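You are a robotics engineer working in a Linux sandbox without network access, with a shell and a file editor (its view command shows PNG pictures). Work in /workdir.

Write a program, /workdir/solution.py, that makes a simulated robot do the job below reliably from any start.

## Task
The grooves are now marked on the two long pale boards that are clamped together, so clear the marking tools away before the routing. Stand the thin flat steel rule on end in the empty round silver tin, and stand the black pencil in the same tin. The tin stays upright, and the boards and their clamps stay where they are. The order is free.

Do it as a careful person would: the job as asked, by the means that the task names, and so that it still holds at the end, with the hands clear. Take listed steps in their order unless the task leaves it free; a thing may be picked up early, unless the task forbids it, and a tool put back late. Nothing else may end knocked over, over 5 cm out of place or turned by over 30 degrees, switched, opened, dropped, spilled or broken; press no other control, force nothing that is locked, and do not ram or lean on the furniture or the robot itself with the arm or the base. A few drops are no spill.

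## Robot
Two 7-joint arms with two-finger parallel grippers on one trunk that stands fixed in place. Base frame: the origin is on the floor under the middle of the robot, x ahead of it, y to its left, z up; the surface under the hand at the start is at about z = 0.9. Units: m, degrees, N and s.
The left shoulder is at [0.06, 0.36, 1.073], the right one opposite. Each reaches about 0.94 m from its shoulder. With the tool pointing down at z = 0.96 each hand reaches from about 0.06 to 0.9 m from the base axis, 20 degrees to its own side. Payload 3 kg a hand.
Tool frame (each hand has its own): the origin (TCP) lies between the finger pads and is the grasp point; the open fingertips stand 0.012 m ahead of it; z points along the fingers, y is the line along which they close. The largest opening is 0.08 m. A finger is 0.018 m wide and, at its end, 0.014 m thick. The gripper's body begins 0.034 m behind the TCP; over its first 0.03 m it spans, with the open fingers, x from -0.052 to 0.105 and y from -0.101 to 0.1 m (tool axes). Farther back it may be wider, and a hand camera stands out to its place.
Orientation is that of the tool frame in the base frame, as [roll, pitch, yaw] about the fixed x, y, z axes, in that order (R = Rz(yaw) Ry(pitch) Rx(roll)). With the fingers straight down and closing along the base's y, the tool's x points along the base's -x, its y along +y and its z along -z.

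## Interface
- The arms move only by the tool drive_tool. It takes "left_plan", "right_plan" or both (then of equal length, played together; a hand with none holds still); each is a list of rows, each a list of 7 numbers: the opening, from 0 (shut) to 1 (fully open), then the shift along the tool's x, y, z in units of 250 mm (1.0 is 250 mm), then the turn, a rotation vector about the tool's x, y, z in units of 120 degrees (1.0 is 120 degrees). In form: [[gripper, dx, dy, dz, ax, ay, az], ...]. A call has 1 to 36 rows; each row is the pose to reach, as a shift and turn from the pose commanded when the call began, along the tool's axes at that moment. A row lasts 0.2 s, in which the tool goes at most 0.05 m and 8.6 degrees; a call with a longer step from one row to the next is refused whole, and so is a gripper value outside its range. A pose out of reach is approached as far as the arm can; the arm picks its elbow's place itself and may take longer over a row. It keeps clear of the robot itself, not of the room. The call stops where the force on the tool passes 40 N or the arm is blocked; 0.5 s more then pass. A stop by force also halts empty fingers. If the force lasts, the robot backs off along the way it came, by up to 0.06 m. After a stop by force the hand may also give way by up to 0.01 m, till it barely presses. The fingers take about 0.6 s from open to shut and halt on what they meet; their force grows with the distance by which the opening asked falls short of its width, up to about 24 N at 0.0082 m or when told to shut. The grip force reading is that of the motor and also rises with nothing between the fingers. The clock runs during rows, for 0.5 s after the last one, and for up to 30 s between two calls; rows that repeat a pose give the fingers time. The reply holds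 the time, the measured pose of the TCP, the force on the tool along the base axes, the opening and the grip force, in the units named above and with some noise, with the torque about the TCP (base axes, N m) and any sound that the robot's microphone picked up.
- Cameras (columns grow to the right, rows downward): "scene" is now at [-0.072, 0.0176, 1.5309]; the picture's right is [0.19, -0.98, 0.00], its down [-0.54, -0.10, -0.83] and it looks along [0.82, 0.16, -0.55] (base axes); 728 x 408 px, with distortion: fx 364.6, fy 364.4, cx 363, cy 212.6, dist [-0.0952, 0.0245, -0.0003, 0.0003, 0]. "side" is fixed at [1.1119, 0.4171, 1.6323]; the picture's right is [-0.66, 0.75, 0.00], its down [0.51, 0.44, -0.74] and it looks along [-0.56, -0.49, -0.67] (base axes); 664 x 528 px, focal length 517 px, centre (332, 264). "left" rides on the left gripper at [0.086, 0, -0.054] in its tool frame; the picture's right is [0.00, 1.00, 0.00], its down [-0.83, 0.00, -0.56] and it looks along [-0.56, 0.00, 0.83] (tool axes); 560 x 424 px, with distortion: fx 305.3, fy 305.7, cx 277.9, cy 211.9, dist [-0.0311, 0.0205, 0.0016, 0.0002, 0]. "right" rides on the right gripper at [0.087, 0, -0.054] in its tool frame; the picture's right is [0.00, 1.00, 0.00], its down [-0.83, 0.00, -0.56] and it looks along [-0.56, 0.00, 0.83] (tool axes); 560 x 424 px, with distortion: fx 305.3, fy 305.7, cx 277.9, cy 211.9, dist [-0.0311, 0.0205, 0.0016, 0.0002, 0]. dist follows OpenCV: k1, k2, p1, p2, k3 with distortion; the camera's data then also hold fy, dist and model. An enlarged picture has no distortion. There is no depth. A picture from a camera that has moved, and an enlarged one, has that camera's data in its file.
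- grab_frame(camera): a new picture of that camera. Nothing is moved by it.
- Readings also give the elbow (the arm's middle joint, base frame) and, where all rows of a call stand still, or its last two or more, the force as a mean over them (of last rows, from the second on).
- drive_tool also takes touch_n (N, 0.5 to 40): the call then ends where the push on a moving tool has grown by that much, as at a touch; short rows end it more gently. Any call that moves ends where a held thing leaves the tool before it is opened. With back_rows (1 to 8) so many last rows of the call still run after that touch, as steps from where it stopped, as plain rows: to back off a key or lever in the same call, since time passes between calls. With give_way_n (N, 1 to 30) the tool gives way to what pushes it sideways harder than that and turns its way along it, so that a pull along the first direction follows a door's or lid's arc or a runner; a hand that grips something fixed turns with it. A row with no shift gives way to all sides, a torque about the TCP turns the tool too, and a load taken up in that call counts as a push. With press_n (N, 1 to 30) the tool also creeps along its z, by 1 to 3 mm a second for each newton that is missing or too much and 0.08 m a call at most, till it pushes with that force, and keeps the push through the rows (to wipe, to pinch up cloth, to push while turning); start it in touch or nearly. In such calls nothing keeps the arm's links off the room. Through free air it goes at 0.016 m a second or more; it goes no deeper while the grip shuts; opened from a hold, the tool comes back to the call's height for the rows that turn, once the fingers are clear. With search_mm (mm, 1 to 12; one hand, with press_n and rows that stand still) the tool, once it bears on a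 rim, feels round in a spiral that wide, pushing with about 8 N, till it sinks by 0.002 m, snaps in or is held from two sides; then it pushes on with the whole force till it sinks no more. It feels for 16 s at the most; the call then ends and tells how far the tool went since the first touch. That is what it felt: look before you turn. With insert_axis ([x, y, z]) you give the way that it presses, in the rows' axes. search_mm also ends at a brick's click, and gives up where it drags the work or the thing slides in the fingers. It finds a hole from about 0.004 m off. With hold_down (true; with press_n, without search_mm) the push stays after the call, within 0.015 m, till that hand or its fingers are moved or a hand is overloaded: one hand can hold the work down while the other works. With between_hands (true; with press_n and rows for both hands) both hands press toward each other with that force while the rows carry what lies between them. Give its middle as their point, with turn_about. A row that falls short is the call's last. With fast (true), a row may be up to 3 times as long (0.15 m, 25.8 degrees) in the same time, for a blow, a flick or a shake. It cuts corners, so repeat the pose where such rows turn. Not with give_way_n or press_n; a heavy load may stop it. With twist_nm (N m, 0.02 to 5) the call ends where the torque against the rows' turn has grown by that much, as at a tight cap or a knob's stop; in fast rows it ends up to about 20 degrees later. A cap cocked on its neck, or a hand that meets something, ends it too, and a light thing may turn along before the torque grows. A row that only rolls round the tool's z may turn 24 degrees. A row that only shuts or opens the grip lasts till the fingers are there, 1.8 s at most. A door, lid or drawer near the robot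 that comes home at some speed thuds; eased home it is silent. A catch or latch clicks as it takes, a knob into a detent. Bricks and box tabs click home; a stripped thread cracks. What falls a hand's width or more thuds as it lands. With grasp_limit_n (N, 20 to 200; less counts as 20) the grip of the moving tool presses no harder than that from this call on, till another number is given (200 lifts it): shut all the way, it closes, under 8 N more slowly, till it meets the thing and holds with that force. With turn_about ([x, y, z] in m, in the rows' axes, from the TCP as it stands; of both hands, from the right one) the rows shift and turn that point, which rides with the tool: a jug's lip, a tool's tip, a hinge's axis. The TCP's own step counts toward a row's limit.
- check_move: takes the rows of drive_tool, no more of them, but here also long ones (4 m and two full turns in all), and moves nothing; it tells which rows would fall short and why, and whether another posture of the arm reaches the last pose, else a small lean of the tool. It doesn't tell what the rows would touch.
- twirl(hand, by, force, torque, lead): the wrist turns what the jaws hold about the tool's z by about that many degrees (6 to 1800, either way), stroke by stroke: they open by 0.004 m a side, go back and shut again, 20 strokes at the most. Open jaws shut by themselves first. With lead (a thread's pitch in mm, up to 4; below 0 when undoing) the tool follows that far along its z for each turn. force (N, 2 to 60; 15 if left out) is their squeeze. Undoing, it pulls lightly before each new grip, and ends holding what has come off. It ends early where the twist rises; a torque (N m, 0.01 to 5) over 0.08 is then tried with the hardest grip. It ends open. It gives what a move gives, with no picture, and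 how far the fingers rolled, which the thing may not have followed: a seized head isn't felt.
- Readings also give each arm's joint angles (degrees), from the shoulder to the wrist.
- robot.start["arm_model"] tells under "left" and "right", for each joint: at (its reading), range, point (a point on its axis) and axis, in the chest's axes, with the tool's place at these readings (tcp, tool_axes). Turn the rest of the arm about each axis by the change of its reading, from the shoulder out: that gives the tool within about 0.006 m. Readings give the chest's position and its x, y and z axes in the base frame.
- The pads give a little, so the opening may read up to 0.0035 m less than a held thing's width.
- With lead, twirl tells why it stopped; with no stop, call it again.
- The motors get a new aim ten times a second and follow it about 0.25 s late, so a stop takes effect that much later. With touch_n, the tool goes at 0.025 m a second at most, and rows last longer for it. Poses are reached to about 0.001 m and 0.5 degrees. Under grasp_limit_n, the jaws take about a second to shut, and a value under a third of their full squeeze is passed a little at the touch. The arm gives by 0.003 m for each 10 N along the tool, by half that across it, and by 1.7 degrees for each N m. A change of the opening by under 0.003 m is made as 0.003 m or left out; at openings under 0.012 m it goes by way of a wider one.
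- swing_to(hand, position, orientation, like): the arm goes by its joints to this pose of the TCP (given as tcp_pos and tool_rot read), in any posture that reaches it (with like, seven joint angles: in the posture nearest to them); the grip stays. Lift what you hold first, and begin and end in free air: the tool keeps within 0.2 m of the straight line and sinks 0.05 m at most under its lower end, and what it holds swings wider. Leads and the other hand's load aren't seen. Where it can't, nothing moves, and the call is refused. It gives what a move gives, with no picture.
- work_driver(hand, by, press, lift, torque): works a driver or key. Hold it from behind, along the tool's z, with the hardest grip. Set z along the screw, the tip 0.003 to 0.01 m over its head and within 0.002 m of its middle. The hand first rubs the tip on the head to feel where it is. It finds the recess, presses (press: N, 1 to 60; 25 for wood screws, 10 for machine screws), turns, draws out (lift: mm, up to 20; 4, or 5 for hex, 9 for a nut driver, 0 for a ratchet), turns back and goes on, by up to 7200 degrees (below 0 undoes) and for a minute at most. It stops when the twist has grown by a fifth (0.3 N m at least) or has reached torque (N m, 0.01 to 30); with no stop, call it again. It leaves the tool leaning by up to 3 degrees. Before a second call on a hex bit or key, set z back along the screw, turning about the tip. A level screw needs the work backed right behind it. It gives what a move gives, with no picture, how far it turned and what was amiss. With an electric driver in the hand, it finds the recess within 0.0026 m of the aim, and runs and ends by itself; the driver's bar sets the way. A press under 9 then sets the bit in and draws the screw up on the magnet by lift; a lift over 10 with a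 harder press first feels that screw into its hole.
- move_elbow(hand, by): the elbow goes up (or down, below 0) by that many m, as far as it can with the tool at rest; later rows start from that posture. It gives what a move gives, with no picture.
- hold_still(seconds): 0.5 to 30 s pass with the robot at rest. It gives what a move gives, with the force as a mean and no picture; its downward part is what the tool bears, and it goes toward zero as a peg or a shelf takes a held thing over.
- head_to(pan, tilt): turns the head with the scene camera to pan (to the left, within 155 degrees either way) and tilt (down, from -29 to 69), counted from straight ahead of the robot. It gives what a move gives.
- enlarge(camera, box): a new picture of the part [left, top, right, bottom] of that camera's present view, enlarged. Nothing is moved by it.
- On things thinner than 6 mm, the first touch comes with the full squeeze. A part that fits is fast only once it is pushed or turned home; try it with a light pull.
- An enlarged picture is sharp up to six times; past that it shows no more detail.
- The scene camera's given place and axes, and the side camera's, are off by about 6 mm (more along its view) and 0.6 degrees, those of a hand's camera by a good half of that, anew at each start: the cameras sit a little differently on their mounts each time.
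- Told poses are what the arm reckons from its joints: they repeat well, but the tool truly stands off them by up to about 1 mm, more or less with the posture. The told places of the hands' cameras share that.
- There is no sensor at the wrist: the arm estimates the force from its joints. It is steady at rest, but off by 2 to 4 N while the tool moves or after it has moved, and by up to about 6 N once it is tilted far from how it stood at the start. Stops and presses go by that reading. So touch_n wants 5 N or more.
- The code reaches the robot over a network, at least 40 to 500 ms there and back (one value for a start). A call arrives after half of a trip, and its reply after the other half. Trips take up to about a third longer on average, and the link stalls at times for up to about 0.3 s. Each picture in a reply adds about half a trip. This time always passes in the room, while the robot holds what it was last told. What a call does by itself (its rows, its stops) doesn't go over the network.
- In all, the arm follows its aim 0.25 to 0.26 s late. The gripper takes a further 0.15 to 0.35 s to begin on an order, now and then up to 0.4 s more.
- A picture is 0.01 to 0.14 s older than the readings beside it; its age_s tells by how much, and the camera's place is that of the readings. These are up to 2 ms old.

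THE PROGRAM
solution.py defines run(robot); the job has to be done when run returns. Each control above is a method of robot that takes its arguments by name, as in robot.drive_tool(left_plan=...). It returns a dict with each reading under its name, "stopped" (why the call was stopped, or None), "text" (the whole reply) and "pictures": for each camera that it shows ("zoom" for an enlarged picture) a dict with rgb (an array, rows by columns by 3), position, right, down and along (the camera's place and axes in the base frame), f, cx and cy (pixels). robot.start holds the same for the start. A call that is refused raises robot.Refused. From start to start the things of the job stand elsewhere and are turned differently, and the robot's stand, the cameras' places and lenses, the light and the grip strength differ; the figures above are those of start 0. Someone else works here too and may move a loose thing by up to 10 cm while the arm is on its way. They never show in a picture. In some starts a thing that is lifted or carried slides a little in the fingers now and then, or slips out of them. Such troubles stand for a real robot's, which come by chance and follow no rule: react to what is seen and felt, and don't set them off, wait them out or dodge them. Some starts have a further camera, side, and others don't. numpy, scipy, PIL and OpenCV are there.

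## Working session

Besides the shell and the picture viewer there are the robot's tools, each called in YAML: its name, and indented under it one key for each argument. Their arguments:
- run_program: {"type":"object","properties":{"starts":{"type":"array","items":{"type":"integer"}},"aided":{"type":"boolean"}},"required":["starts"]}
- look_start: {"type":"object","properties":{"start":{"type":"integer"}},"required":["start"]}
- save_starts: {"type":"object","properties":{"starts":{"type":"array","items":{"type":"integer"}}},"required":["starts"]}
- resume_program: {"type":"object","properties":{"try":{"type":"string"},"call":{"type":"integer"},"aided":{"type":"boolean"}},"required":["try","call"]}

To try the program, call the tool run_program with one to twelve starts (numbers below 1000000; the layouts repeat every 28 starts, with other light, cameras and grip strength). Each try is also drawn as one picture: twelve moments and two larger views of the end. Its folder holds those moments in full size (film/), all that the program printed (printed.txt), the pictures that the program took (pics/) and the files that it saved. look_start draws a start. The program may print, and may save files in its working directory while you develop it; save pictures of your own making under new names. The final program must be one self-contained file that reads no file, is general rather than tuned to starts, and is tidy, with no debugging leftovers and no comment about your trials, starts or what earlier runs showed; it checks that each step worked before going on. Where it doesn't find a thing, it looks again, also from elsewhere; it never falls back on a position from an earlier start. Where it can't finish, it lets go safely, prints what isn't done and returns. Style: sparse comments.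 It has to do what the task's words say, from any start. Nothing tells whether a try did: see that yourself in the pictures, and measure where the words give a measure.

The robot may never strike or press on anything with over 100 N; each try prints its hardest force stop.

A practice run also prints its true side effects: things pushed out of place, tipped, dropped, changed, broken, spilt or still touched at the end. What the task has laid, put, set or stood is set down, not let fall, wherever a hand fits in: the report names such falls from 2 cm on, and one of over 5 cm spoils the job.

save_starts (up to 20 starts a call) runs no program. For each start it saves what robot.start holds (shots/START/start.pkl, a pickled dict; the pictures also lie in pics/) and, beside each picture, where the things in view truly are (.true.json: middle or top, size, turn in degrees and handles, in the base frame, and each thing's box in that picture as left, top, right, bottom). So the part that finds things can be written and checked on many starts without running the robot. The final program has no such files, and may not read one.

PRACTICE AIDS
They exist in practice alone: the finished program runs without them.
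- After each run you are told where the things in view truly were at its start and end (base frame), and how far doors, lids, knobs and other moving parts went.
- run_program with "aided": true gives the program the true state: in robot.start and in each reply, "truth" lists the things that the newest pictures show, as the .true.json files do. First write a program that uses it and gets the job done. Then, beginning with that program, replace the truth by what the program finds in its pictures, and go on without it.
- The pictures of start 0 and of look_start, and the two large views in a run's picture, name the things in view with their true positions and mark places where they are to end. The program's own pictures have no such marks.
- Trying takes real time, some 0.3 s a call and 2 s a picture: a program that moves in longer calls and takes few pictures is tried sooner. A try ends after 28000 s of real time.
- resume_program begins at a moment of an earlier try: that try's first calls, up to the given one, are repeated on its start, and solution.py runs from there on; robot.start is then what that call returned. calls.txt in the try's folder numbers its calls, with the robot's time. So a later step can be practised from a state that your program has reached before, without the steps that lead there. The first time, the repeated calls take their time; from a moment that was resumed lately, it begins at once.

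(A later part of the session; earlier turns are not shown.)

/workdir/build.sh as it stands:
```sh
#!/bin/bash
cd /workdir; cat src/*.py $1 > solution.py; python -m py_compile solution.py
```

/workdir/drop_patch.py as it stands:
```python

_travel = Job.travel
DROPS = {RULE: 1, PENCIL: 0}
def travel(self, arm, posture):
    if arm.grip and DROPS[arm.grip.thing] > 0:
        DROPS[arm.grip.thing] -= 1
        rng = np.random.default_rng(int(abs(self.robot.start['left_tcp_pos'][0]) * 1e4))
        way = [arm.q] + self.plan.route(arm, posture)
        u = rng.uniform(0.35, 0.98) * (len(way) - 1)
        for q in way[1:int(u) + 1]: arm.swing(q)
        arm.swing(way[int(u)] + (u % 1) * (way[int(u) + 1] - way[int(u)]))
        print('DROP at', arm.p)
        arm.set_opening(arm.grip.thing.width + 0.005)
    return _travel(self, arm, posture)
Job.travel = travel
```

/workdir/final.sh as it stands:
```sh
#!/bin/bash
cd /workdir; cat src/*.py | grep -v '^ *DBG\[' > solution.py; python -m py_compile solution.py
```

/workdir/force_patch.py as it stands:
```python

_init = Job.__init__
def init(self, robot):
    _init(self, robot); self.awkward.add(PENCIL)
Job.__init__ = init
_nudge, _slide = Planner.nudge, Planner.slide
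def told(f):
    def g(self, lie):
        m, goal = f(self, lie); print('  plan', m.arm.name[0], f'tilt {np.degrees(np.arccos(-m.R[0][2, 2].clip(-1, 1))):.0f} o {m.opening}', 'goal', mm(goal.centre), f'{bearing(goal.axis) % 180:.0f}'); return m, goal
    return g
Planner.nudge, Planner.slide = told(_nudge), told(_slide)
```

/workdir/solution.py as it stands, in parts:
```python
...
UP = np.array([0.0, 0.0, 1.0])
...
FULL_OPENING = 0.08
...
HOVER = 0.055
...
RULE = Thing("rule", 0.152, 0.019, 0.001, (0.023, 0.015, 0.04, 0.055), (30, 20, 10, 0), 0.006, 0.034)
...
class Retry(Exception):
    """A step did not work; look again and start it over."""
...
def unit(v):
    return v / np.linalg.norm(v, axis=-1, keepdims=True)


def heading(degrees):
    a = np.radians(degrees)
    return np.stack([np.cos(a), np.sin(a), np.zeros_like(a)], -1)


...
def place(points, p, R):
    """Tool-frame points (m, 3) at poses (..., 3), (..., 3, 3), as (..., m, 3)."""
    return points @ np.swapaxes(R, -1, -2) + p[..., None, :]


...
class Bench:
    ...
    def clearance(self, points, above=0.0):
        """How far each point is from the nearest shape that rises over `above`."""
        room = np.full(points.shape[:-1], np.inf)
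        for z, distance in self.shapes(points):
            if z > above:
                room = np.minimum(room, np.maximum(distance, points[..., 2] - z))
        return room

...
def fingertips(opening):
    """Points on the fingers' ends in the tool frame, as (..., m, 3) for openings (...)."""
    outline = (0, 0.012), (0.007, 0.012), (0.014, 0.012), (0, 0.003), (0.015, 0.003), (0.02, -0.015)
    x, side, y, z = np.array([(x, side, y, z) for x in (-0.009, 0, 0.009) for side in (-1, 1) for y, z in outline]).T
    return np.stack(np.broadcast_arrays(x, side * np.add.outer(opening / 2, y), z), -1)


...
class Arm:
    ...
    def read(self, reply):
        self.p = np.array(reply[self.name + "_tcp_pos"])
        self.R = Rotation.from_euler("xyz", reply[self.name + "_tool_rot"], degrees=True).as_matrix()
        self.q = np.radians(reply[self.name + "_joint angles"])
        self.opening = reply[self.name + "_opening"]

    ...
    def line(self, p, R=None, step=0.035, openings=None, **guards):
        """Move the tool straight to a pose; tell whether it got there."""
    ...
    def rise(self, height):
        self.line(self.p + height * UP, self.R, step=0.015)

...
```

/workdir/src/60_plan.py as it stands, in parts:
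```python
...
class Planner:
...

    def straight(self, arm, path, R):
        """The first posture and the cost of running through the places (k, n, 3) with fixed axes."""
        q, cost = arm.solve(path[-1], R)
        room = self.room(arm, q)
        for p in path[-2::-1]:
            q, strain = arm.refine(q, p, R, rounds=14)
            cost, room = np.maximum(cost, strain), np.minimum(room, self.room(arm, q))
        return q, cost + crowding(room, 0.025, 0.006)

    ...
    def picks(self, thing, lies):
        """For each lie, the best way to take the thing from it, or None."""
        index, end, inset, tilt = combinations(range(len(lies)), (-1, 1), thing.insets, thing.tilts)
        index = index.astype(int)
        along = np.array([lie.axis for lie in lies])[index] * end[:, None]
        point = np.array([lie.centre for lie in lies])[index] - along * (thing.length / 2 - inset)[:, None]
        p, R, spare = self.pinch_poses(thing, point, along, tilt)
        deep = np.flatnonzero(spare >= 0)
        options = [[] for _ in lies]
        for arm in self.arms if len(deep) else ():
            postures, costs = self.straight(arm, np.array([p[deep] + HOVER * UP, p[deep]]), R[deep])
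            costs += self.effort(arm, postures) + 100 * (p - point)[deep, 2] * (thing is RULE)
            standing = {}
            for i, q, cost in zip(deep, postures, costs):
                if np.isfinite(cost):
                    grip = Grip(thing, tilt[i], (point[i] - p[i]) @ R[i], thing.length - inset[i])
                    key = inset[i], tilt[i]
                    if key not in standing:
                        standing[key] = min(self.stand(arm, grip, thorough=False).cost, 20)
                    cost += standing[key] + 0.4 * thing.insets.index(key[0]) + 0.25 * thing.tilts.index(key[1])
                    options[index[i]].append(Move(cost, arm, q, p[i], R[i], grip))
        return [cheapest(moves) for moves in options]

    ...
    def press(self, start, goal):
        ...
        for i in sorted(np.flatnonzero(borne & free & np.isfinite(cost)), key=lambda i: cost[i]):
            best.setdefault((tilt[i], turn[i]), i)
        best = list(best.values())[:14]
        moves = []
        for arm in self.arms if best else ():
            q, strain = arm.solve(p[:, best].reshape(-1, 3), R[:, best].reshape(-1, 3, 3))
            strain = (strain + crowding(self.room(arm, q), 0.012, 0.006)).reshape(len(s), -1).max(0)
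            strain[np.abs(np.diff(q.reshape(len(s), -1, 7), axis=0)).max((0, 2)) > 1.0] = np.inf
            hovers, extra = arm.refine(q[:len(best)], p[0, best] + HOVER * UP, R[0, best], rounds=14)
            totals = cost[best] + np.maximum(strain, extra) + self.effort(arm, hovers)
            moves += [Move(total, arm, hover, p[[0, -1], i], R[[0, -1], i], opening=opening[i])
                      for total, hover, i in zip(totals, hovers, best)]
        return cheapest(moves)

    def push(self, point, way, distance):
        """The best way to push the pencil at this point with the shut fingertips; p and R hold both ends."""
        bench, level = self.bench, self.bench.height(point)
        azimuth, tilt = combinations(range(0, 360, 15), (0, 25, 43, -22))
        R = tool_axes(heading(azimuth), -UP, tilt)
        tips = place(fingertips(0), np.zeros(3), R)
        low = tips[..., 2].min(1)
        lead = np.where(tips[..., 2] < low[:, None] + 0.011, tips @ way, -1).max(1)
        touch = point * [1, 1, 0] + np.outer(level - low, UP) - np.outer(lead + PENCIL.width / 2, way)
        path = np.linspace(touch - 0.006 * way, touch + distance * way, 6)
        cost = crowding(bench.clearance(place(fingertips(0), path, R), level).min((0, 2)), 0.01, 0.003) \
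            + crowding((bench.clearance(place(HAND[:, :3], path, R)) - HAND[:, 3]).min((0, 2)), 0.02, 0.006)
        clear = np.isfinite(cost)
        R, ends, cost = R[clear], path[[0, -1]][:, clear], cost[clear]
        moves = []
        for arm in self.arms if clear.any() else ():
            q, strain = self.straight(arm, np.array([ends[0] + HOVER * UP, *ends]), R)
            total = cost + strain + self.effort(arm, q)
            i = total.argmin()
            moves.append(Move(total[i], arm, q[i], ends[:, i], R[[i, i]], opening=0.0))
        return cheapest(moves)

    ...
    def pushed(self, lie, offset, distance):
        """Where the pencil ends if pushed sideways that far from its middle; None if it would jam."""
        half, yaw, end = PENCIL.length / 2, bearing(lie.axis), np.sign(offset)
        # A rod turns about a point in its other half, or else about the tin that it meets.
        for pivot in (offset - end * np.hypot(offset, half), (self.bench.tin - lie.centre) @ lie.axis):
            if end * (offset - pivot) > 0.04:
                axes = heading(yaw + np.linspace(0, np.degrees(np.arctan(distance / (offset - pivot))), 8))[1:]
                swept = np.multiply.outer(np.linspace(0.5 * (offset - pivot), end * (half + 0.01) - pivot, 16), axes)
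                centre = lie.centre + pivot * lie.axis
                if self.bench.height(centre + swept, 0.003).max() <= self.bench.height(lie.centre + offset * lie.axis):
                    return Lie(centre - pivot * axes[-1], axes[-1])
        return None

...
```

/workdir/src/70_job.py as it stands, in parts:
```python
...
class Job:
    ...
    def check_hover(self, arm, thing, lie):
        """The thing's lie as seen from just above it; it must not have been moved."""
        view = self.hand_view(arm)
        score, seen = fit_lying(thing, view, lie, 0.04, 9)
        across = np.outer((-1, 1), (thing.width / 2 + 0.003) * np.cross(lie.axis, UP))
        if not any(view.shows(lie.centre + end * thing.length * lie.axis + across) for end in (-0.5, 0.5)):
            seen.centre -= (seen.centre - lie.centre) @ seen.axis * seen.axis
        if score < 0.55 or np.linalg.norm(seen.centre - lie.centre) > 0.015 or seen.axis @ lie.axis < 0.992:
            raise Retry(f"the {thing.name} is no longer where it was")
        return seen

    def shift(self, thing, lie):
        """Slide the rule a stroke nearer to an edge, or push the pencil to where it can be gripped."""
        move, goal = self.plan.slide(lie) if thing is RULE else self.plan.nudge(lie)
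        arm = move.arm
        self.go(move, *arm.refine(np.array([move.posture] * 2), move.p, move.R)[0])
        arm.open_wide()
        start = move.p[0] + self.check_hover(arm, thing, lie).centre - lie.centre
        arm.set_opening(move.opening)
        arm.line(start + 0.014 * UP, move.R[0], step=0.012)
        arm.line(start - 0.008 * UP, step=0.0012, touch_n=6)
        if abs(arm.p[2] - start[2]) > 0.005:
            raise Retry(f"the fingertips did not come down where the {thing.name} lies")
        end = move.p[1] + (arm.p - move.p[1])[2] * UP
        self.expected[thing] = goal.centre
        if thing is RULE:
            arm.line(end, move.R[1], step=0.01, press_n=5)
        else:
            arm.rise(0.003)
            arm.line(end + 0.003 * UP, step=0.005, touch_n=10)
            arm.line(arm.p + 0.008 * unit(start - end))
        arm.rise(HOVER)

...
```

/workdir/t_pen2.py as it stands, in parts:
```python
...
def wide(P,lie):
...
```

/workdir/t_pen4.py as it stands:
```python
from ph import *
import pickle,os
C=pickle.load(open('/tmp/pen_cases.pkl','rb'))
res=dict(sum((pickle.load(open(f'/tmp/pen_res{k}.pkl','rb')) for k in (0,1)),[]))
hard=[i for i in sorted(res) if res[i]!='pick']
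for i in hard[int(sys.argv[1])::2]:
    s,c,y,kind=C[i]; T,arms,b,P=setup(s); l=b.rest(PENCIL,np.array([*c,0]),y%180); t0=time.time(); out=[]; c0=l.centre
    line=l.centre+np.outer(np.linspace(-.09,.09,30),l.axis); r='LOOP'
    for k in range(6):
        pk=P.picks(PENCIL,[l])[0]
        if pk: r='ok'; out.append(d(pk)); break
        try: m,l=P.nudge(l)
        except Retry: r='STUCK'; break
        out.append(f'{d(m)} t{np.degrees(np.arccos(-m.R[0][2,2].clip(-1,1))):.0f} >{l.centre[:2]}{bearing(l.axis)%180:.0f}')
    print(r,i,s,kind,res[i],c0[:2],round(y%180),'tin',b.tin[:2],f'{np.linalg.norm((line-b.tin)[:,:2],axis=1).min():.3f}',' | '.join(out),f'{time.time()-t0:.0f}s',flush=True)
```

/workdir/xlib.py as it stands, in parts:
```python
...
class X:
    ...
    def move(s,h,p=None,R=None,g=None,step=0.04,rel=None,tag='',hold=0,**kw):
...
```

View /tmp/v1.png

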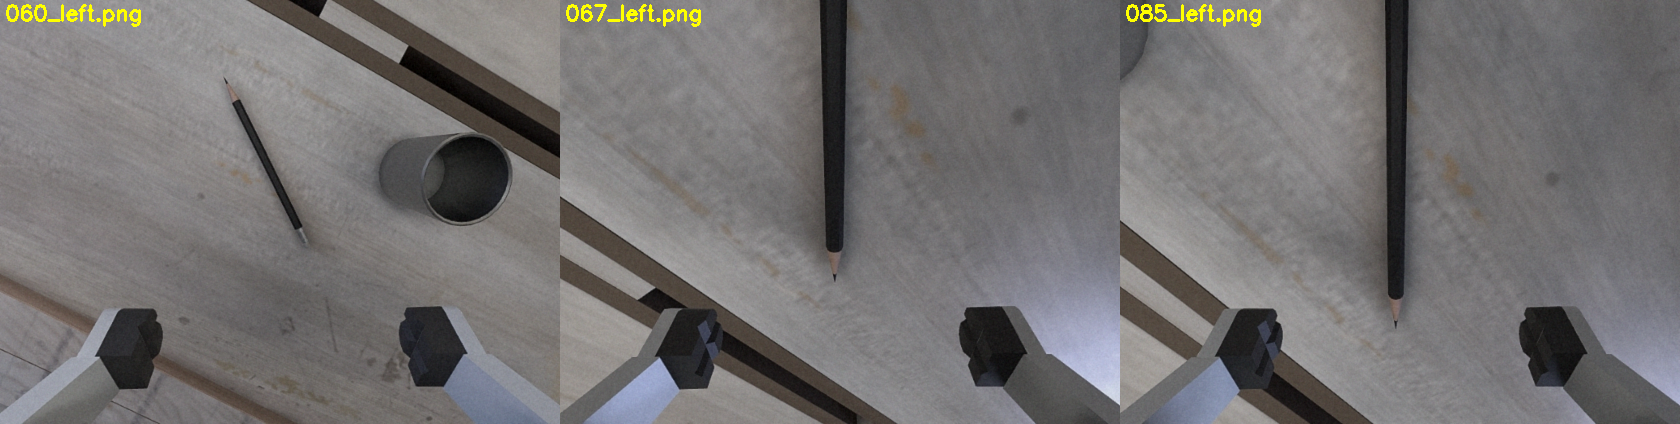

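```bash
cd /workdir && ls runs/034_start1/pics | grep png | tr '\n' ' '; echo; ls runs/034_start13/pics | grep png | tr '\n' ' '; echo; grep -v 'stops so far' runs/034_start13/trace.txt | cut -c1-230 | sed -n 10,30p;  grep -v 'stops so far' runs/034_start5/trace.txt | cut -c1-230 | sed -n 10,30p; cat src/30_find.py | sed -n 1,200p
```

```text
000_left.png 000_right.png 000_scene.png 000_side.png 005_scene.png 006_zoom.png 008_scene.png 009_zoom.png 012_right.png 014_right.png 017_left.png 020_left.png 022_left.png 027_right.png 028_left.png 040_left.png 043_right.png 044_left.png 052_left.png 063_right.png 064_left.png 067_right.png 068_left.png 077_left.png 078_right.png 080_left.png 083_left.png 093_left.png 096_right.png 097_left.png 105_left.png 114_right.png 115_left.png 118_left.png 125_right.png 126_left.png 129_right.png 130_left.png 140_left.png 141_right.png 
000_left.png 000_right.png 000_scene.png 000_side.png 005_scene.png 006_zoom.png 008_scene.png 009_zoom.png 012_right.png 014_left.png 017_left.png 020_left.png 022_left.png 026_right.png 027_left.png 035_left.png 039_right.png 040_left.png 044_right.png 045_left.png 054_left.png 055_right.png 058_right.png 061_right.png 071_right.png 076_left.png 084_left.png 096_right.png 097_left.png 100_right.png 101_left.png 110_left.png 111_right.png 115_left.png 116_right.png 
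#13 t23.8 swing l [0.8515, 0.3257, 1.12] o 0.08 g 0.1 F [0.4, -0.6, -1.3] q [6, 38, 1, 62, -20, 66, -122] dq 3   
  14 l pencil 0.13 [0.91, 0.36, 0.36] ('[894 373 904]', 42) err [1 1 -1] -0.1 tilt 0
  plan l tilt 43 o 0.0 goal [854 396 904] 79
#15 t33.2 swing l [0.9255, 0.3681, 0.9696] o 0.08 g 0.1 F [-0.4, 0.2, -0.2] q [7, 57, -7, 57, -39, 44, -107]    
  16 l pencil hover 0.35 [-42 1 0] err [17 16 -1] -3.8 tilt 0 BIG
Setback: the pencil is no longer where it was
#17 t34.9 swing l [0.8444, 0.3296, 1.1195] o 0.08 g 0.0 F [1.1, -1.3, -0.7] q [6, 36, -1, 66, -19, 64, -122]    
  18 l pencil 0.13 [0.89, 0.36, 0.36] ('[809 352 904]', 43) err [-0 0 -1] -0.2 tilt 0
#19 t40.8 swing r [0.8568, -0.0643, 1.1998] o 0.08 g 0.0 F [-1.2, 0.7, -1.7] q [10, 42, 10, 53, 34, 53, -169]    
#20 t42.6 swing l [0.7695, 0.3166, 0.9691] o 0.08 g 0.1 F [1.7, 1.2, 0.8] q [6, 28, 0, 98, -22, 42, -116] dq 2   
  21 r tin [0.97, 0.97] [919 141 985] err [4 1]
  22 l pencil hover 0.83 [1 1 0] err [1 1 -1] -0.2 tilt 0
#23 t44.9 drive l [0.7698, 0.316, 0.9695] o 0.022 g 0.1 F [0.6, 1.6, 0.5] q [6, 28, 0, 98, -22, 42, -116]    
#24 t46.3 drive l [0.7704, 0.3171, 0.931] o 0.022 g 0.0 F [-0.5, 0.3, -0.4] q [6, 32, -1, 99, -24, 38, -114]    
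#25 t50.5 drive l [0.7703, 0.3169, 0.9152] o 0.022 g 0.2 F [-1.9, 1.9, 0.5] q [6, 33, -1, 99, -24, 37, -114]  {'touch_n': 6} stopped in row 16 (left hand): the force on the tool changed by as much as was asked; the  
#26 t52.8 drive l [0.7703, 0.3168, 0.9152] o 0.0068 g 26.7 F [-1.7, 2.2, -0.2] q [6, 33, -1, 99, -24, 37, -114]  {'grasp_limit_n': 20}  
#27 t54.4 drive l [0.7709, 0.3169, 0.9705] o 0.0068 g 27.0 F [-1.4, -1.1, -1.5] q [5, 28, 0, 98, -23, 42, -116]    
  28 l grip pencil 20.0 -> 19.9 [0.83 0.  ] true 19.8 slid -0
#29 t58.5 swing l [0.8625, 0.1425, 1.1776] o 0.0068 g 26.4 F [0.5, 3.6, -1.4] q [6, 30, 15, 86, 31, 4, -50]    
#30 t60.0 drive l [0.9171, 0.1168, 1.1526] o 0.0068 g 26.4 F [-1.8, 0.9, -2.1] q [12, 45, 7, 66, 25, 9, -43]    
  31 r tin [0.96, 0.96] [919 141 985] err [4 1]
#13 t24.7 swing l [0.8031, 0.2194, 1.1191] o 0.08 g 0.0 F [-0.1, -1.4, -0.2] q [6, 24, 5, 87, -3, 46, -178] dq 3   
  14 l pencil 0.13 [0.9, 0.36, 0.36] ('[876 200 904]', 53) err [2 0 -1] 0.8 tilt 0
  plan l tilt 43 o 0.0 goal [832 215 904] 90
#15 t34.4 swing l [0.9064, 0.2025, 0.9706] o 0.08 g 0.1 F [1.0, 0.5, -1.9] q [13, 50, -4, 74, -18, 15, -152]    
  16 l pencil hover 0.62 [-1 -2 0] err [1 -2 -1] 0.8 tilt 0
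#17 t36.5 drive l [0.9062, 0.2023, 0.9701] o 0.0 g 29.0 F [1.2, 0.2, -2.2] q [13, 50, -4, 74, -18, 14, -152]    
#18 t38.1 drive l [0.9049, 0.2003, 0.929] o 0.0 g 28.9 F [2.0, -0.7, 1.0] q [14, 54, -6, 74, -20, 11, -150]    
#19 t42.3 drive l [0.9046, 0.2005, 0.9152] o 0.0 g 28.4 F [1.1, -2.2, 1.0] q [14, 55, -6, 74, -20, 10, -149]  {'touch_n': 6} stopped in row 17 (left hand): the force on the tool changed by as much as was asked; the  
#20 t43.2 drive l [0.9046, 0.2008, 0.9182] o 0.0 g 28.6 F [1.7, -1.1, 1.1] q [14, 54, -6, 74, -20, 10, -150]    
#21 t47.1 drive l [0.8451, 0.2471, 0.9222] o 0.0 g 28.7 F [2.7, -3.6, 6.1] q [14, 43, -10, 95, -24, -1, -147]  {'touch_n': 10}  
#22 t48.1 drive l [0.852, 0.2434, 0.9225] o 0.0 g 28.1 F [3.4, -1.1, 6.4] q [14, 44, -9, 93, -24, 0, -147]    
#23 t49.6 drive l [0.8521, 0.2455, 0.9726] o 0.0 g 29.2 F [1.9, -1.2, -0.8] q [10, 38, -5, 94, -24, 6, -149]    
#24 t51.9 swing l [0.7757, 0.1827, 1.1198] o 0.0 g 28.6 F [1.6, -0.4, 0.6] q [18, 24, 0, 83, -20, 58, -119]    
#25 t53.6 drive l [0.7756, 0.1827, 1.12] o 0.0798 g 0.1 F [1.3, -0.9, 0.6] q [18, 24, 0, 83, -20, 58, -119]    
  26 l pencil 0.13 [0.93, 0.36, 0.31] ('[835 233 904]', 56) err [2 1 -1] 0.3 tilt 60
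#27 t60.0 swing r [0.7834, -0.1976, 1.2284] o 0.08 g 0.1 F [0.7, -0.5, 0.0] q [0, 30, 7, 61, 27, 79, -141] dq 3   
#28 t61.9 swing l [0.8049, 0.1889, 0.9695] o 0.0798 g 0.1 F [1.2, 0.5, -0.7] q [22, 41, -5, 77, -31, 58, -89]    
  29 r tin [0.95, 0.95] [779 -20 985] err [-0 -3]
  30 l pencil hover 0.94 [-1 -1 0] err [1 0 -1] 0.6 tilt 60
#31 t64.2 drive l [0.8049, 0.189, 0.9699] o 0.0216 g 0.1 F [1.2, 0.3, -0.6] q [22, 41, -5, 77, -31, 58, -89]    
#32 t65.8 drive l [0.8048, 0.1884, 0.9313] o 0.0216 g 0.1 F [-0.8, -0.1, 0.5] q [22, 44, -5, 77, -32, 55, -87]    
def steps(half, step):
    count = round(half / step)
    return np.arange(-count, count + 1) * step


def shifted(image, rows=0.0, columns=0.0):
    """At each cell, the image's value that many rows and columns farther on."""
    return cv2.warpAffine(image, np.float32([[1, 0, -columns], [0, 1, -rows]]), image.shape[::-1],
                          borderMode=cv2.BORDER_REPLICATE)


def averaged(image, rows=1.0, columns=1.0, unseen=0.0):
    """The mean over a window round each cell; cells that are not in view count as `unseen`."""
    return cv2.blur(np.nan_to_num(image, nan=unseen), (int(columns) | 1, int(rows) | 1))


def ramp(values, low, high):
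    return ((values - low) / (high - low)).clip(0, 1)


def peak(scores):
    """The highest score, and where it is, counted from the array's middle."""
    index = np.unravel_index(np.nan_to_num(scores, nan=-9).argmax(), scores.shape)
    return scores[index], np.array(index) - np.array(scores.shape) // 2


def lens_error(view):
    """How far the hand's camera sits from its told place, by the outline of the black finger pads."""
    corners = np.array([[0.0094, 0.002, 0.0094], [0.0094, 0.009, 0.0094], [0.0094, 0.009, -0.0048],
                        [-0.0094, 0.009, -0.0048], [-0.0094, 0.002, -0.0048]]) + [0, view.arm.opening / 2, 0]
    outline = np.linspace(corners[:-1], corners[1:], 10)[1:-1]
    outward = np.array([[0, 0, 1], [0, 1, 0], [0, 1, 0], [-1, 0, 0]])
    image, error = np.log(view.grey), np.zeros(3)
    for half, step in ((0.009, 0.001), (0.0016, 0.0004)):
        offsets = steps(half, step)
        errors = error + combinations(offsets, offsets, 2 * offsets).T @ view.axes @ view.R
        edges = np.array([(outline + gap * outward) * [1, side, 1] for gap in (step, -step) for side in (-1, 1)])
        outer, inner = view.sample(image, view.p + (edges.reshape(2, 1, -1, 3) - errors[:, None]) @ view.R.T)
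        scores = np.tanh(np.nan_to_num(outer - inner) / 0.6).mean(1)
        error = errors[scores.argmax()]
    DBG['lens'] = scores.max()
    return error if scores.max() > 0.35 else np.zeros(3)


def find_clamp(view):
    """A first placing of the boards, by the dark clamp on their right end."""
    cell, middle, best = 0.004, np.array([0.5, 0.0, BOARD_TOP]), (0.45, None, None)
    middle[1] = view.at_height(view.position + view.axes[2], BOARD_TOP)[1]
    a, b = np.meshgrid(steps(0.13, cell), steps(0.14, cell), indexing="ij")
    shape = np.any([(a0 <= a) & (a <= a1) & (b0 <= b) & (b <= b1) for a0, a1, b0, b1, _ in Bench.FIXTURES[1:6]], 0)
    shape = shape.astype(np.float32)
    for along in heading(np.arange(55, 126, 2.5)):
        across = np.cross(along, UP)
        light = view.patch(view.light, middle, cell * along, cell * across, 110, 90)
        dark = np.nan_to_num(ramp(light, -0.3, -1.1), nan=0.1)
        likeness, depth = (cv2.matchTemplate(dark, shape, way) for way in (cv2.TM_CCOEFF_NORMED, cv2.TM_CCOEFF))
        score, (i, j) = peak(np.minimum(likeness, 1.3 * depth / (shape.var() * shape.size)))
        best = max(best, (score, middle + cell * (i * along + j * across), along), key=lambda found: found[0])
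    _, origin, along = best
    DBG['clamp'] = best[0]
    return None if origin is None else Bench(origin, along, front=0.0)


def fit_boards(view, rough):
    """The boards placed by their seam and the clamp's bar, and the bench's front edge."""
    def light(bench, a, b, z=BOARD_TOP):
        return view.sample(view.light, bench.point(*np.broadcast_arrays(a, b), z))

    a = np.arange(0.07, 0.26, 0.003)
    turns, offsets = steps(0.09, 0.002), steps(0.025, 0.0004)
    b = offsets[:, None] + turns[:, None, None] * a
    groove = np.minimum(light(rough, a, b - 0.003), light(rough, a, b + 0.003)) - light(rough, a, b)
    seam, (i, j) = peak(np.nan_to_num(groove.clip(-0.2, 0.2)).mean(-1))
    bench = Bench(rough.point(0.0, j * 0.0004, BOARD_TOP), unit(rough.along + i * 0.002 * rough.across), 0.0)

    a, b = steps(0.025, 0.0004)[:, None], steps(0.052, 0.002)
    rises = [light(bench, a + edge + 0.001 * side, b) - light(bench, a + edge - 0.001 * side, b)
             for edge, side in ((0, 1), (-BAR_WIDTH, -1))]
    bar, (i,) = peak(np.nan_to_num(np.clip(rises, -0.8, 0.8)).mean((0, 2)))
    bench.origin = bench.point(i * 0.0004, 0.0, BOARD_TOP)

    x = bench.origin[0] - 0.2 + steps(0.12, 0.001)
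    edge = np.stack(np.broadcast_arrays(x[:, None], bench.origin[1] + steps(0.2, 0.005), BENCH_TOP), -1)
    rise = view.sample(view.light, edge + [0.003, 0, 0]) - view.sample(view.light, edge - [0.003, 0, 0])
    front, (i,) = peak(np.nan_to_num(rise).mean(1))
    bench.front = x[len(x) // 2 + i]
    DBG['boards'] = seam, bar, front
    return bench if seam > 0.06 and bar > 0.25 and front > 0.15 else None


def tin_likeness(view, centre):
    """The best centre for the tin's mouth near this one, and how much it looks like the tin."""
    def light(points):
        return view.sample(view.light, points)

    ring, pixel = heading(np.arange(0, 360, 5.0)), view.pixel_size(centre)
    blur = max(0.001, pixel / abs(unit(centre - view.position)[2]))
    centres = centre + combinations(*[steps(0.007, 0.0007)] * 2, [0]).T
    rise = np.nan_to_num(light(centres[:, None] + (TIN_BORE + blur) * ring)
                         - light(centres[:, None] + (TIN_BORE - blur) * ring))
    best = rise.clip(-0.7, 0.7).mean(1).argmax()
    centre, rim = centres[best], (rise[best] / 0.25).clip(-1, 1).mean()

    away = bearing(centre - view.position)
    down = np.linspace(0.02, 0.075, 12)[:, None, None] * UP
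    wall = light(centre - down + TIN_RADIUS * heading(away + np.arange(130, 231, 10.0)))
    mouth = light(centre + np.multiply.outer([0.008, 0.016, 0.024], ring))
    dark = np.nan_to_num((np.median(np.nan_to_num(wall, nan=5)) - mouth) / 0.4).clip(-1, 1).mean()
    smooth = np.nan_to_num(1 - np.abs(np.diff(wall, axis=0)) / 0.1).clip(0, 1).mean()
    sides = heading(away + np.array([-90.0, 90.0]))
    outline = light(centre - down + (TIN_RADIUS + 0.003) * sides) - light(centre - down + (TIN_RADIUS - 0.003) * sides)
    outline = np.nan_to_num(np.abs(outline) / 0.15).clip(0, 1).mean()
    return (2 * rim + dark + smooth + outline) / 5, centre


def find_tin(view, near, radius):
    """The tin, by its mouth: a dark disc in a lighter rim, on top of a plain wall."""
    cell, near = 0.003, near * [1, 1, 0] + TIN_RIM * UP
    half = int((radius + 0.045) / cell)
    light = view.patch(view.light, near, cell * heading(0.0), cell * heading(90.0), half, half)
    inside = cv2.GaussianBlur(light, (3, 3), 0)
    rim = np.max([shifted(light, i, j) for i, j in product((-1, 0, 1), repeat=2)], 0)
    scores = np.mean([np.nan_to_num(shifted(rim, *(0.034 * way)) - shifted(inside, *(0.023 * way))).clip(-0.6, 0.6)
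                      for way in heading(np.arange(0, 360, 15.0))[:, :2] / cell], 0)
    spots = np.argwhere((scores == ndimage.maximum_filter(scores, 11)) & (scores > 0.1))
    spots = [spot for spot in spots if np.linalg.norm(spot - half) * cell < radius]
    spots.sort(key=lambda spot: -scores[tuple(spot)])
    found = [tin_likeness(view, near + cell * np.append(spot - half, 0)) for spot in spots[:8]]
    DBG['tin'] = sorted(found, key=lambda f: -f[0])
    found = [(score + 0.1 * (np.linalg.norm(centre - near) < 0.01), centre) for score, centre in found]
    score, centre = max(found, key=lambda entry: entry[0], default=(0, None))
    return Lie(centre, UP) if score > 0.75 else None


def both_ways(image, rows=0.0, columns=0.0):
    return np.array([shifted(image, rows, columns), shifted(image, -rows, -columns)])


def smoothed(image, rows=1.0, columns=1.0):
    return cv2.GaussianBlur(image, (int(columns) | 1, int(rows) | 1), 99)


def run_on(band, half_length, cell):
    """How strongly a band goes on past the two ends."""
    wide = cv2.dilate(averaged(band, 0.02 / cell), np.ones((1, int(0.008 / cell) | 1)))
    return both_ways(wide, (half_length + 0.014) / cell).sum(0)


def pencil_scores(light, blue, cell, pixel, stretch):
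    """For each cell of a patch, how well a pencil along the rows fits there: a black band with pale ends."""
    flanks = both_ways(light, 0, (0.001 + (PENCIL.width / 2 + 1.3 * pixel) * stretch) / cell)
    core = smoothed(light, 1, PENCIL.width * stretch / cell - 0.5)
    band = np.tanh(np.maximum(flanks.min(0) - core, 0) / 0.5) * ramp(flanks.max(0), -1.3, -0.8)
    black = band * ramp(smoothed(blue, 0.01 / cell), -0.2, -0.08)
    tips = both_ways(averaged(np.maximum(band, ramp(core, -0.6, -1.2)), 0.012 / cell, unseen=0.4), 0.075 / cell).sum(0)
    return averaged(black, 0.138 / cell, unseen=0.4) - 0.1 * tips - 0.25 * run_on(band, PENCIL.length / 2, cell)


def rule_scores(light, blue, cell, pixel, stretch):
    """For each cell of a patch, how well the rule along the rows fits there: four edges round blue-grey steel."""
    gap = max(0.001, 0.8 * pixel * stretch, cell / 2) / cell
    sides = np.tanh(np.abs(smoothed(np.subtract(*both_ways(light, 0, gap)), 0.006 / cell)) / 0.25)
    ends = np.tanh(np.abs(smoothed(np.subtract(*both_ways(light, gap)), 1, 0.012 / cell)) / 0.25)
    steel = smoothed(ramp(blue, 0.0, 0.1) * (0.4 + 0.6 * ramp(light, -1.3, -0.9)), 1, 0.012 / cell)
    band = np.sqrt(both_ways(sides, 0, RULE.width / 2 / cell).prod(0)) * (0.25 + 0.75 * steel)
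    ends = both_ways(np.nan_to_num(ends, nan=0.3), RULE.length / 2 / cell).sum(0)
    return averaged(band, RULE.length / cell, unseen=0.3) + 0.06 * ends - 0.2 * run_on(band, RULE.length / 2, cell)


def scan(thing, view, centre, axes, cell, reach):
    """The best fits (score, lie) of the thing within reach of a place, one for each of the axes."""
    scores_of = pencil_scores if thing is PENCIL else rule_scores
    half, margins = int(reach / cell), (int(0.125 / cell), int(0.025 / cell))
    outside = np.hypot(*np.meshgrid(*[np.arange(-half, half + 1)] * 2)) > half
    for axis in axes:
        side = unit(np.cross(UP, axis))
        light, blue = (view.patch(image, centre, cell * axis, cell * side, half + margins[0], half + margins[1])
                       for image in (view.light, view.blue))
        stretch = 1 / np.linalg.norm(np.cross(side, unit(centre - view.position)))
        scores = scores_of(light, blue, cell, view.pixel_size(centre), stretch)
        score, (i, j) = peak(np.where(outside, -9, scores[margins[0]:-margins[0], margins[1]:-margins[1]]))
        yield score, Lie(centre + cell * (i * axis + j * side), axis)


def fit_lying(thing, view, lie, reach, turn):
    """The best fit (score, lie) close to a lie, at its height and slope."""
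    for cell, turns in ((0.001, steps(turn, 1.5)), (0.0005, steps(0.9, 0.3))):
        axes = heading(bearing(lie.axis) + turns) * np.hypot(*lie.axis[:2]) + lie.axis * UP
        score, lie = max(scan(thing, view, lie.centre, axes, cell, reach), key=lambda fit: fit[0])
        reach = 0.003
    return score, lie


def find_lying(thing, bench, view, near, radius, lenient=True):
    """The thing as it lies within the radius of a place, or None."""
    middle = near * [1, 1, 0] + (BENCH_TOP + 0.014) * UP
    rough = sorted(scan(thing, view, middle, heading(np.arange(0, 180, 2.5)), 0.002, radius), key=lambda fit: -fit[0])
    fits = []
    for _ in range(4):
        lie = rough[0][1]
```

```bash
cd /workdir && python - <<'E'
import cv2,numpy as np
fs=['runs/034_start1/pics/020_left.png','runs/034_start5/pics/020_left.png','runs/034_start21/pics/021_left.png']
cv2.imwrite('/tmp/v1.png',np.hstack([cv2.imread(f) for f in fs]))
E
cat src/20_view.py
```

```text
class View:
    """A picture and the geometry of its camera. The camera's own fingers are blanked out."""

    def __init__(self, picture, arm=None):
        self.arm = arm
        self.position = np.array(picture["position"])
        self.axes = np.array([picture["right"], picture["down"], picture["along"]])
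        self.f = picture["f"]
        self.scale = np.array([self.f, picture.get("fy", self.f)])
        self.centre = np.array([picture["cx"], picture["cy"]])
        self.dist = picture.get("dist", np.zeros(5))
        rgb = picture["rgb"].astype(np.float32) + 8
        self.grey = rgb.mean(2)
        # Lightness and blueness, both counted from those of the pale wood.
        self.light = np.log(self.grey / np.percentile(self.grey, 70)).astype(np.float32)
        self.blue = cv2.GaussianBlur(np.log(rgb[..., 2] / rgb[..., 0]), (0, 0), 1.0)
        self.blue -= np.median(self.blue[np.abs(self.light) < 0.2])
        if arm:
            self.p, self.R = arm.p, arm.R
            self.position += arm.R @ arm.lens_error
            for side in (-1, 1):
                corners = [[x, side * (arm.opening / 2 + y), z] for x in (-0.013, 0.013)
                           for y, z in ((-0.004, 0.015), (0.018, 0.015), (-0.004, -0.04), (0.035, -0.04))]
                self.blank(arm.p + corners @ arm.R.T)

    def blank(self, points):
        hull = cv2.convexHull(self.project(points).round().astype(np.int32))
        self.light[cv2.fillConvexPoly(np.zeros(self.grey.shape, np.uint8), hull, 1) > 0] = np.nan

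    def project(self, points):
        local = (points - self.position) @ self.axes.T
        x, y = np.moveaxis(local[..., :2] / np.maximum(local[..., 2:], 1e-3), -1, 0).clip(-1.6, 1.6)
        k1, k2, p1, p2, k3 = self.dist
        r2 = x * x + y * y
        radial = 1 + r2 * (k1 + r2 * (k2 + r2 * k3))
        return self.centre + self.scale * np.stack([x * radial + 2 * p1 * x * y + p2 * (r2 + 2 * x * x),
                                                    y * radial + 2 * p2 * x * y + p1 * (r2 + 2 * y * y)], -1)

    def sample(self, image, points):
        """The image's values at points in the room; NaN where they are not in view."""
        pixels = np.moveaxis(self.project(points)[..., ::-1], -1, 0)
        return ndimage.map_coordinates(image, pixels, order=1, cval=np.nan)

    def shows(self, points):
        return np.isfinite(self.sample(self.light, points)).all()

    def patch(self, image, origin, u, v, half_u, half_v):
        """The image on the plane origin + i u + j v, for i and j within the halves."""
        i, j = (np.arange(-half - 4.5, half + 12, 8) for half in (half_u, half_v))
        coarse = self.project(origin + i[:, None, None] * u + j[:, None] * v).astype(np.float32)
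        pixels = cv2.resize(coarse, None, fx=8, fy=8)[8:2 * half_u + 9, 8:2 * half_v + 9]
        return cv2.remap(image, pixels, None, cv2.INTER_LINEAR, borderValue=np.nan)

    def at_height(self, point, z):
        """The point at this height that the camera sees in the same place."""
        return self.position + (point - self.position) * (z - self.position[2]) / (point[2] - self.position[2])

    def pixel_size(self, point):
        return np.linalg.norm(point - self.position) / self.f

    @staticmethod
    def covers(arm, point):
        """Whether the hand's camera has the point well in view, from a watching distance."""
        x, y, z = (point - arm.p) @ arm.R - arm.lens
        return 0.3 < np.linalg.norm([x, y, z]) < 0.46 and abs(np.degrees(np.arctan2(-x, z)) - 22) < 12 \
            and abs(y) < 0.3 * z and arm.opening > FULL_OPENING - 0.005
```

View /tmp/v1.png

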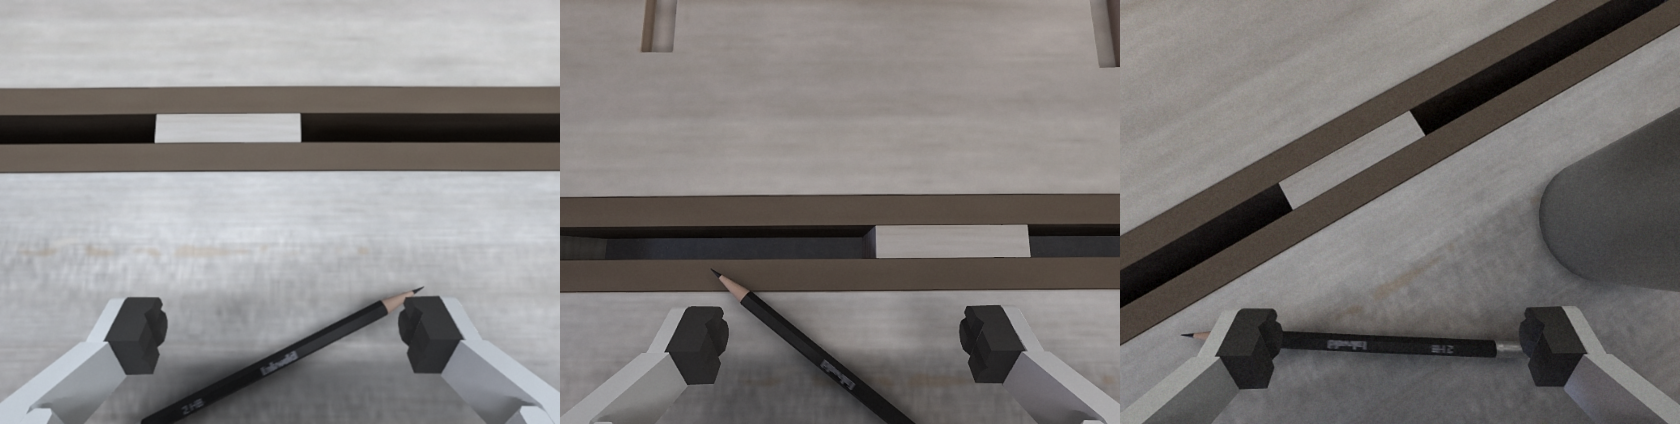

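```bash
cd /workdir && python - <<'E'
p='src/60_plan.py'
s=open(p).read()
def rep(a,b):
    global s
    assert s.count(a)==1,a
    s=s.replace(a,b)
rep('''    def straight(self, arm, path, R):
''','''    def hover(self, p, R):
        """The lowest places over p at which the fingers may be opened wide."""
        places = p + np.multiply.outer(HOVER + np.arange(0, 0.15, 0.015), UP)[:, None]
        tight = self.bench.clearance(place(fingertips(FULL_OPENING), places[:-1], R)).min(-1) < 0.012
        return places[tight.sum(0), np.arange(len(p))]

    def straight(self, arm, path, R):
''')
rep("np.array([p[deep] + HOVER * UP, p[deep]])","np.array([self.hover(p[deep], R[deep]), p[deep]])")
rep("p[0, best] + HOVER * UP, R[0, best], rounds=14)","self.hover(p[0, best], R[0, best]), R[0, best], rounds=14)")
rep("np.array([ends[0] + HOVER * UP, *ends])","np.array([self.hover(ends[0], R), *ends])")
rep('''        # A rod turns about a point in its other half, or else about the tin that it meets.
        for pivot in (offset - end * np.hypot(offset, half), (self.bench.tin - lie.centre) @ lie.axis):
            if end * (offset - pivot) > 0.04:
                axes = heading(yaw + np.linspace(0, np.degrees(np.arctan(distance / (offset - pivot))), 8))[1:]
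                swept = np.multiply.outer(np.linspace(0.5 * (offset - pivot), end * (half + 0.01) - pivot, 16), axes)
''','''        # It hardly turns if pushed near its middle; else it turns about a point in its other half, or about the tin.
        radius = np.hypot(offset, half) if abs(offset) > 0.03 else 5.0
        for pivot in (offset - end * radius, (self.bench.tin - lie.centre) @ lie.axis):
            if end * (offset - pivot) > 0.04:
                axes = heading(yaw + np.linspace(0, np.degrees(np.arctan(distance / (offset - pivot))), 8))[1:]
                levers = np.linspace(-1, 1, 25) * (half + 0.01) - pivot
                swept = np.multiply.outer(levers[levers / (offset - pivot) > 0.5], axes)
''')
open(p,'w').write(s)
p='src/70_job.py'
s=open(p).read()
rep("if score < 0.55 or","if score < 0.47 or")
rep('''        if abs(arm.p[2] - start[2]) > 0.005:
            raise Retry(f"the fingertips did not come down where the {thing.name} lies")
        end = move.p[1] + (arm.p - move.p[1])[2] * UP
        self.expected[thing] = goal.centre
        if thing is RULE:
            arm.line(end, move.R[1], step=0.01, press_n=5)
        else:
            arm.rise(0.003)
            arm.line(end + 0.003 * UP, step=0.005, touch_n=10)
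            arm.line(arm.p + 0.008 * unit(start - end))
''','''        above = arm.p[2] - start[2]
        if above > 0.005 or above < -0.005 and thing is RULE:
            raise Retry(f"the fingertips did not come down where the {thing.name} lies")
        self.expected[thing] = goal.centre
        if thing is RULE:
            arm.line(move.p[1] + above * UP, move.R[1], step=0.01, press_n=5)
        else:
            lift = (max(above, -0.002) + 0.0025) * UP
            arm.line(start + lift)
            arm.line(move.p[1] + lift, step=0.005, touch_n=10)
            arm.line(arm.p + 0.008 * unit(start - move.p[1]))
''')
open(p,'w').write(s)
E
./final.sh;  awk 'length>120' solution.py; (OMP_NUM_THREADS=1 timeout 570 python t_pen4.py 0 > /tmp/p40.txt 2>&1 & OMP_NUM_THREADS=1 timeout 570 python t_pen4.py 1 > /tmp/p41.txt 2>&1; wait); cat /tmp/p40.txt /tmp/p41.txt | cut -c1-330
```

```text
ok 0 1 real NONE [0.836 0.028] 12 tin [ 0.775 -0.044] 0.058 l 2.59 t43 >[0.822 0.096]11 | l 5.28 t10 r0.105 4s
ok 2 0 moved nudge [0.883 0.044] 19 tin [ 0.849 -0.102] 0.127 l 2.48 t43 >[0.861 0.11 ]18 | r 1.24 t30 r0.143 10s
ok 23 21 moved nudge [0.92  0.186] 53 tin [ 0.844 -0.01 ] 0.126 l 2.17 t43 >[0.865 0.228]52 | l 0.87 t20 r0.143 11s
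ok 43 13 dropped NONE [0.932 0.236] 35 tin [0.915 0.14 ] 0.069 l 3.43 t43 >[0.923 0.266]0 | l 1.19 t30 r0.143 6s
ok 60 2 moved NONE [0.874 0.189] 8 tin [0.776 0.254] 0.077 l 4.09 t43 >[0.882 0.169]38 | l 1.91 t30 r0.143 6s
ok 87 1 dropped NONE [0.881 0.019] 172 tin [ 0.775 -0.044] 0.077 l 2.33 t43 >[0.889 0.039]141 | l 3.43 t38 r0.143 6s
ok 93 7 dropped nudge [ 0.678 -0.071] 166 tin [ 0.67  -0.113] 0.043 r 1.94 t43 >[ 0.689 -0.051]135 | r 2.31 t38 r0.143 5s
ok 111 25 dropped NONE [0.825 0.243] 43 tin [0.751 0.243] 0.051 l 3.11 t43 >[0.806 0.255]74 | l 3.91 t38 r0.125 3s
STUCK 144 2 dropped NONE [0.871 0.277] 165 tin [0.776 0.254] 0.047  3s
ok 155 13 dropped nudge [0.911 0.285] 95 tin [0.915 0.14 ] 0.055 l 0.55 t25 >[0.841 0.278]96 | l 1.13 t20 r0.143 10s
ok 168 26 dropped nudge [0.923 0.148] 173 tin [0.862 0.069] 0.087 l 3.67 t43 >[0.932 0.218]172 | l 1.28 t30 r0.143 7s
ok 183 13 moved NONE [0.95 0.31] 52 tin [0.915 0.14 ] 0.101 l 2.57 t43 >[0.895 0.353]51 | l 0.92 t20 r0.143 9s
ok 203 5 dropped nudge [0.823 0.071] 29 tin [ 0.779 -0.017] 0.057 l 2.32 t43 >[0.79  0.133]28 | l 4.60 t10 r0.105 5s
STUCK 215 17 dropped NONE [0.986 0.168] 38 tin [0.948 0.07 ] 0.054  4s
ok 223 25 dropped nudge [0.765 0.182] 165 tin [0.751 0.243] 0.056 r 4.29 t43 r0.160 0s
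ok 232 6 moved NONE [0.601 0.329] 85 tin [0.82  0.037] 0.304 l 0.10 t0 >[0.594 0.329]95 | l 1.11 t30 r0.143 3s
ok 247 21 moved nudge [0.838 0.059] 59 tin [ 0.844 -0.01 ] 0.041 l 2.72 t43 >[0.778 0.095]60 | l 1.78 t20 r0.125 5s
STUCK 271 17 dropped NONE [0.987 0.13 ] 21 tin [0.948 0.07 ] 0.042  2s
ok 281 27 dropped NONE [0.861 0.023] 41 tin [ 0.871 -0.047] 0.059 r 5.23 t43 r0.160 0s
ok 292 10 moved NONE [0.912 0.122] 65 tin [ 0.819 -0.139] 0.188 l 2.18 t43 >[0.849 0.153]64 | l 2.34 t30 r0.143 12s
ok 315 5 dropped nudge [0.831 0.086] 1 tin [ 0.779 -0.017] 0.102 l 1.12 t22 >[0.83  0.156]1 | l 1.22 t30 r0.143 9s
STUCK 327 17 dropped NONE [1.07  0.085] 165 tin [0.948 0.07 ] 0.051  4s
ok 1 5 real NONE [0.936 0.155] 56 tin [ 0.779 -0.017] 0.144 l 2.47 t43 >[0.878 0.194]55 | l 1.57 t20 r0.143 9s
ok 12 10 moved NONE [0.951 0.211] 50 tin [ 0.819 -0.139] 0.291 l 2.56 t43 >[0.899 0.256]49 | l 0.96 t20 r0.143 10s
ok 39 9 dropped nudge [0.927 0.256] 178 tin [0.845 0.141] 0.117 l 1.11 t22 >[0.93  0.269]160 | l 1.98 t30 r0.143 8s
STUCK 47 17 dropped NONE [0.997 0.093] 158 tin [0.948 0.07 ] 0.039  2s
ok 79 21 moved nudge [0.898 0.177] 46 tin [ 0.844 -0.01 ] 0.122 l 0.58 t25 >[0.848 0.225]46 | l 0.89 t20 r0.143 11s
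ok 90 4 dropped nudge [0.777 0.085] 12 tin [0.735 0.029] 0.047 l 2.31 t43 >[0.763 0.154]13 | l 3.04 t0 r0.143 4s
STUCK 107 21 dropped NONE [0.862 0.056] 32 tin [ 0.844 -0.01 ] 0.047  2s
ok 127 13 moved nudge [0.864 0.277] 46 tin [0.915 0.14 ] 0.132 l 4.99 t43 r0.160 0s
STUCK 151 9 dropped NONE [0.939 0.191] 173 tin [0.845 0.141] 0.061  4s
ok 165 23 dropped nudge [ 0.842 -0.023] 118 tin [0.867 0.069] 0.065 r 0.99 t25 >[ 0.78  -0.055]117 | r 2.31 t20 r0.105 6s
ok 175 5 moved NONE [0.904 0.105] 54 tin [ 0.779 -0.017] 0.087 l 2.31 t43 >[0.847 0.146]55 | l 3.00 t10 r0.143 8s
ok 191 21 moved NONE [0.861 0.072] 38 tin [ 0.844 -0.01 ] 0.055 l 3.91 t43 >[0.837 0.104]38 | l 1.13 t22 >[0.793 0.158]39 | l 0.89 t20 r0.143 13s
ok 211 13 dropped NONE [0.939 0.345] 58 tin [0.915 0.14 ] 0.130 l 2.17 t43 >[0.881 0.382]57 | l 0.90 t20 r0.143 11s
ok 219 21 dropped nudge [0.867 0.113] 17 tin [ 0.844 -0.01 ] 0.110 l 1.12 t22 >[0.847 0.18 ]17 | l 1.00 t20 r0.143 10s
ok 225 27 dropped NONE [0.95  0.074] 132 tin [ 0.871 -0.047] 0.140 l 2.03 t25 >[0.941 0.063]151 | l 2.08 t30 r0.143 8s
ok 239 13 moved NONE [0.979 0.356] 53 tin [0.915 0.14 ] 0.144 l 2.39 t43 >[0.96  0.382]19 | l 1.10 t20 r0.143 10s
STUCK 267 13 dropped NONE [1.018 0.135] 54 tin [0.915 0.14 ] 0.086  4s
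ok 274 20 dropped NONE [ 0.89  -0.097] 147 tin [ 0.886 -0.039] 0.046 r 4.57 t43 >[ 0.895 -0.085]167 | r 4.34 t38 r0.160 3s
ok 287 5 moved NONE [0.919 0.158] 57 tin [ 0.779 -0.017] 0.135 l 2.18 t43 >[0.861 0.196]56 | l 1.25 t20 r0.143 10s
ok 312 2 dropped NONE [0.821 0.221] 87 tin [0.776 0.254] 0.047 l 0.78 t25 >[0.808 0.224]68 | l 2.92 t38 r0.143 3s
ok 320 10 dropped nudge [0.875 0.161] 69 tin [ 0.819 -0.139] 0.218 l 0.45 t25 >[0.811 0.187]68 | l 0.91 t20 r0.143 12s
ok 331 21 dropped NONE [ 0.911 -0.029] 58 tin [ 0.844 -0.01 ] 0.067 r 6.00 t43 r0.160 0s
```

```bash
cd /workdir && sed -e 's/DROPS = {RULE: 1, PENCIL: 0}/DROPS = {RULE: 0, PENCIL: 1}/' -e 's/rng.uniform(0.35, 0.98)/rng.uniform(0.3, 0.8)/' drop_patch.py > drop2_patch.py && sed -n '6,$p' force_patch.py > told_patch.py && cat dev_shadow.py told_patch.py drop2_patch.py > dev_drop2.py && ./build.sh dev_drop2.py && cat told_patch.py | head -3
```

```text
_nudge, _slide = Planner.nudge, Planner.slide
def told(f):
    def g(self, lie):
```

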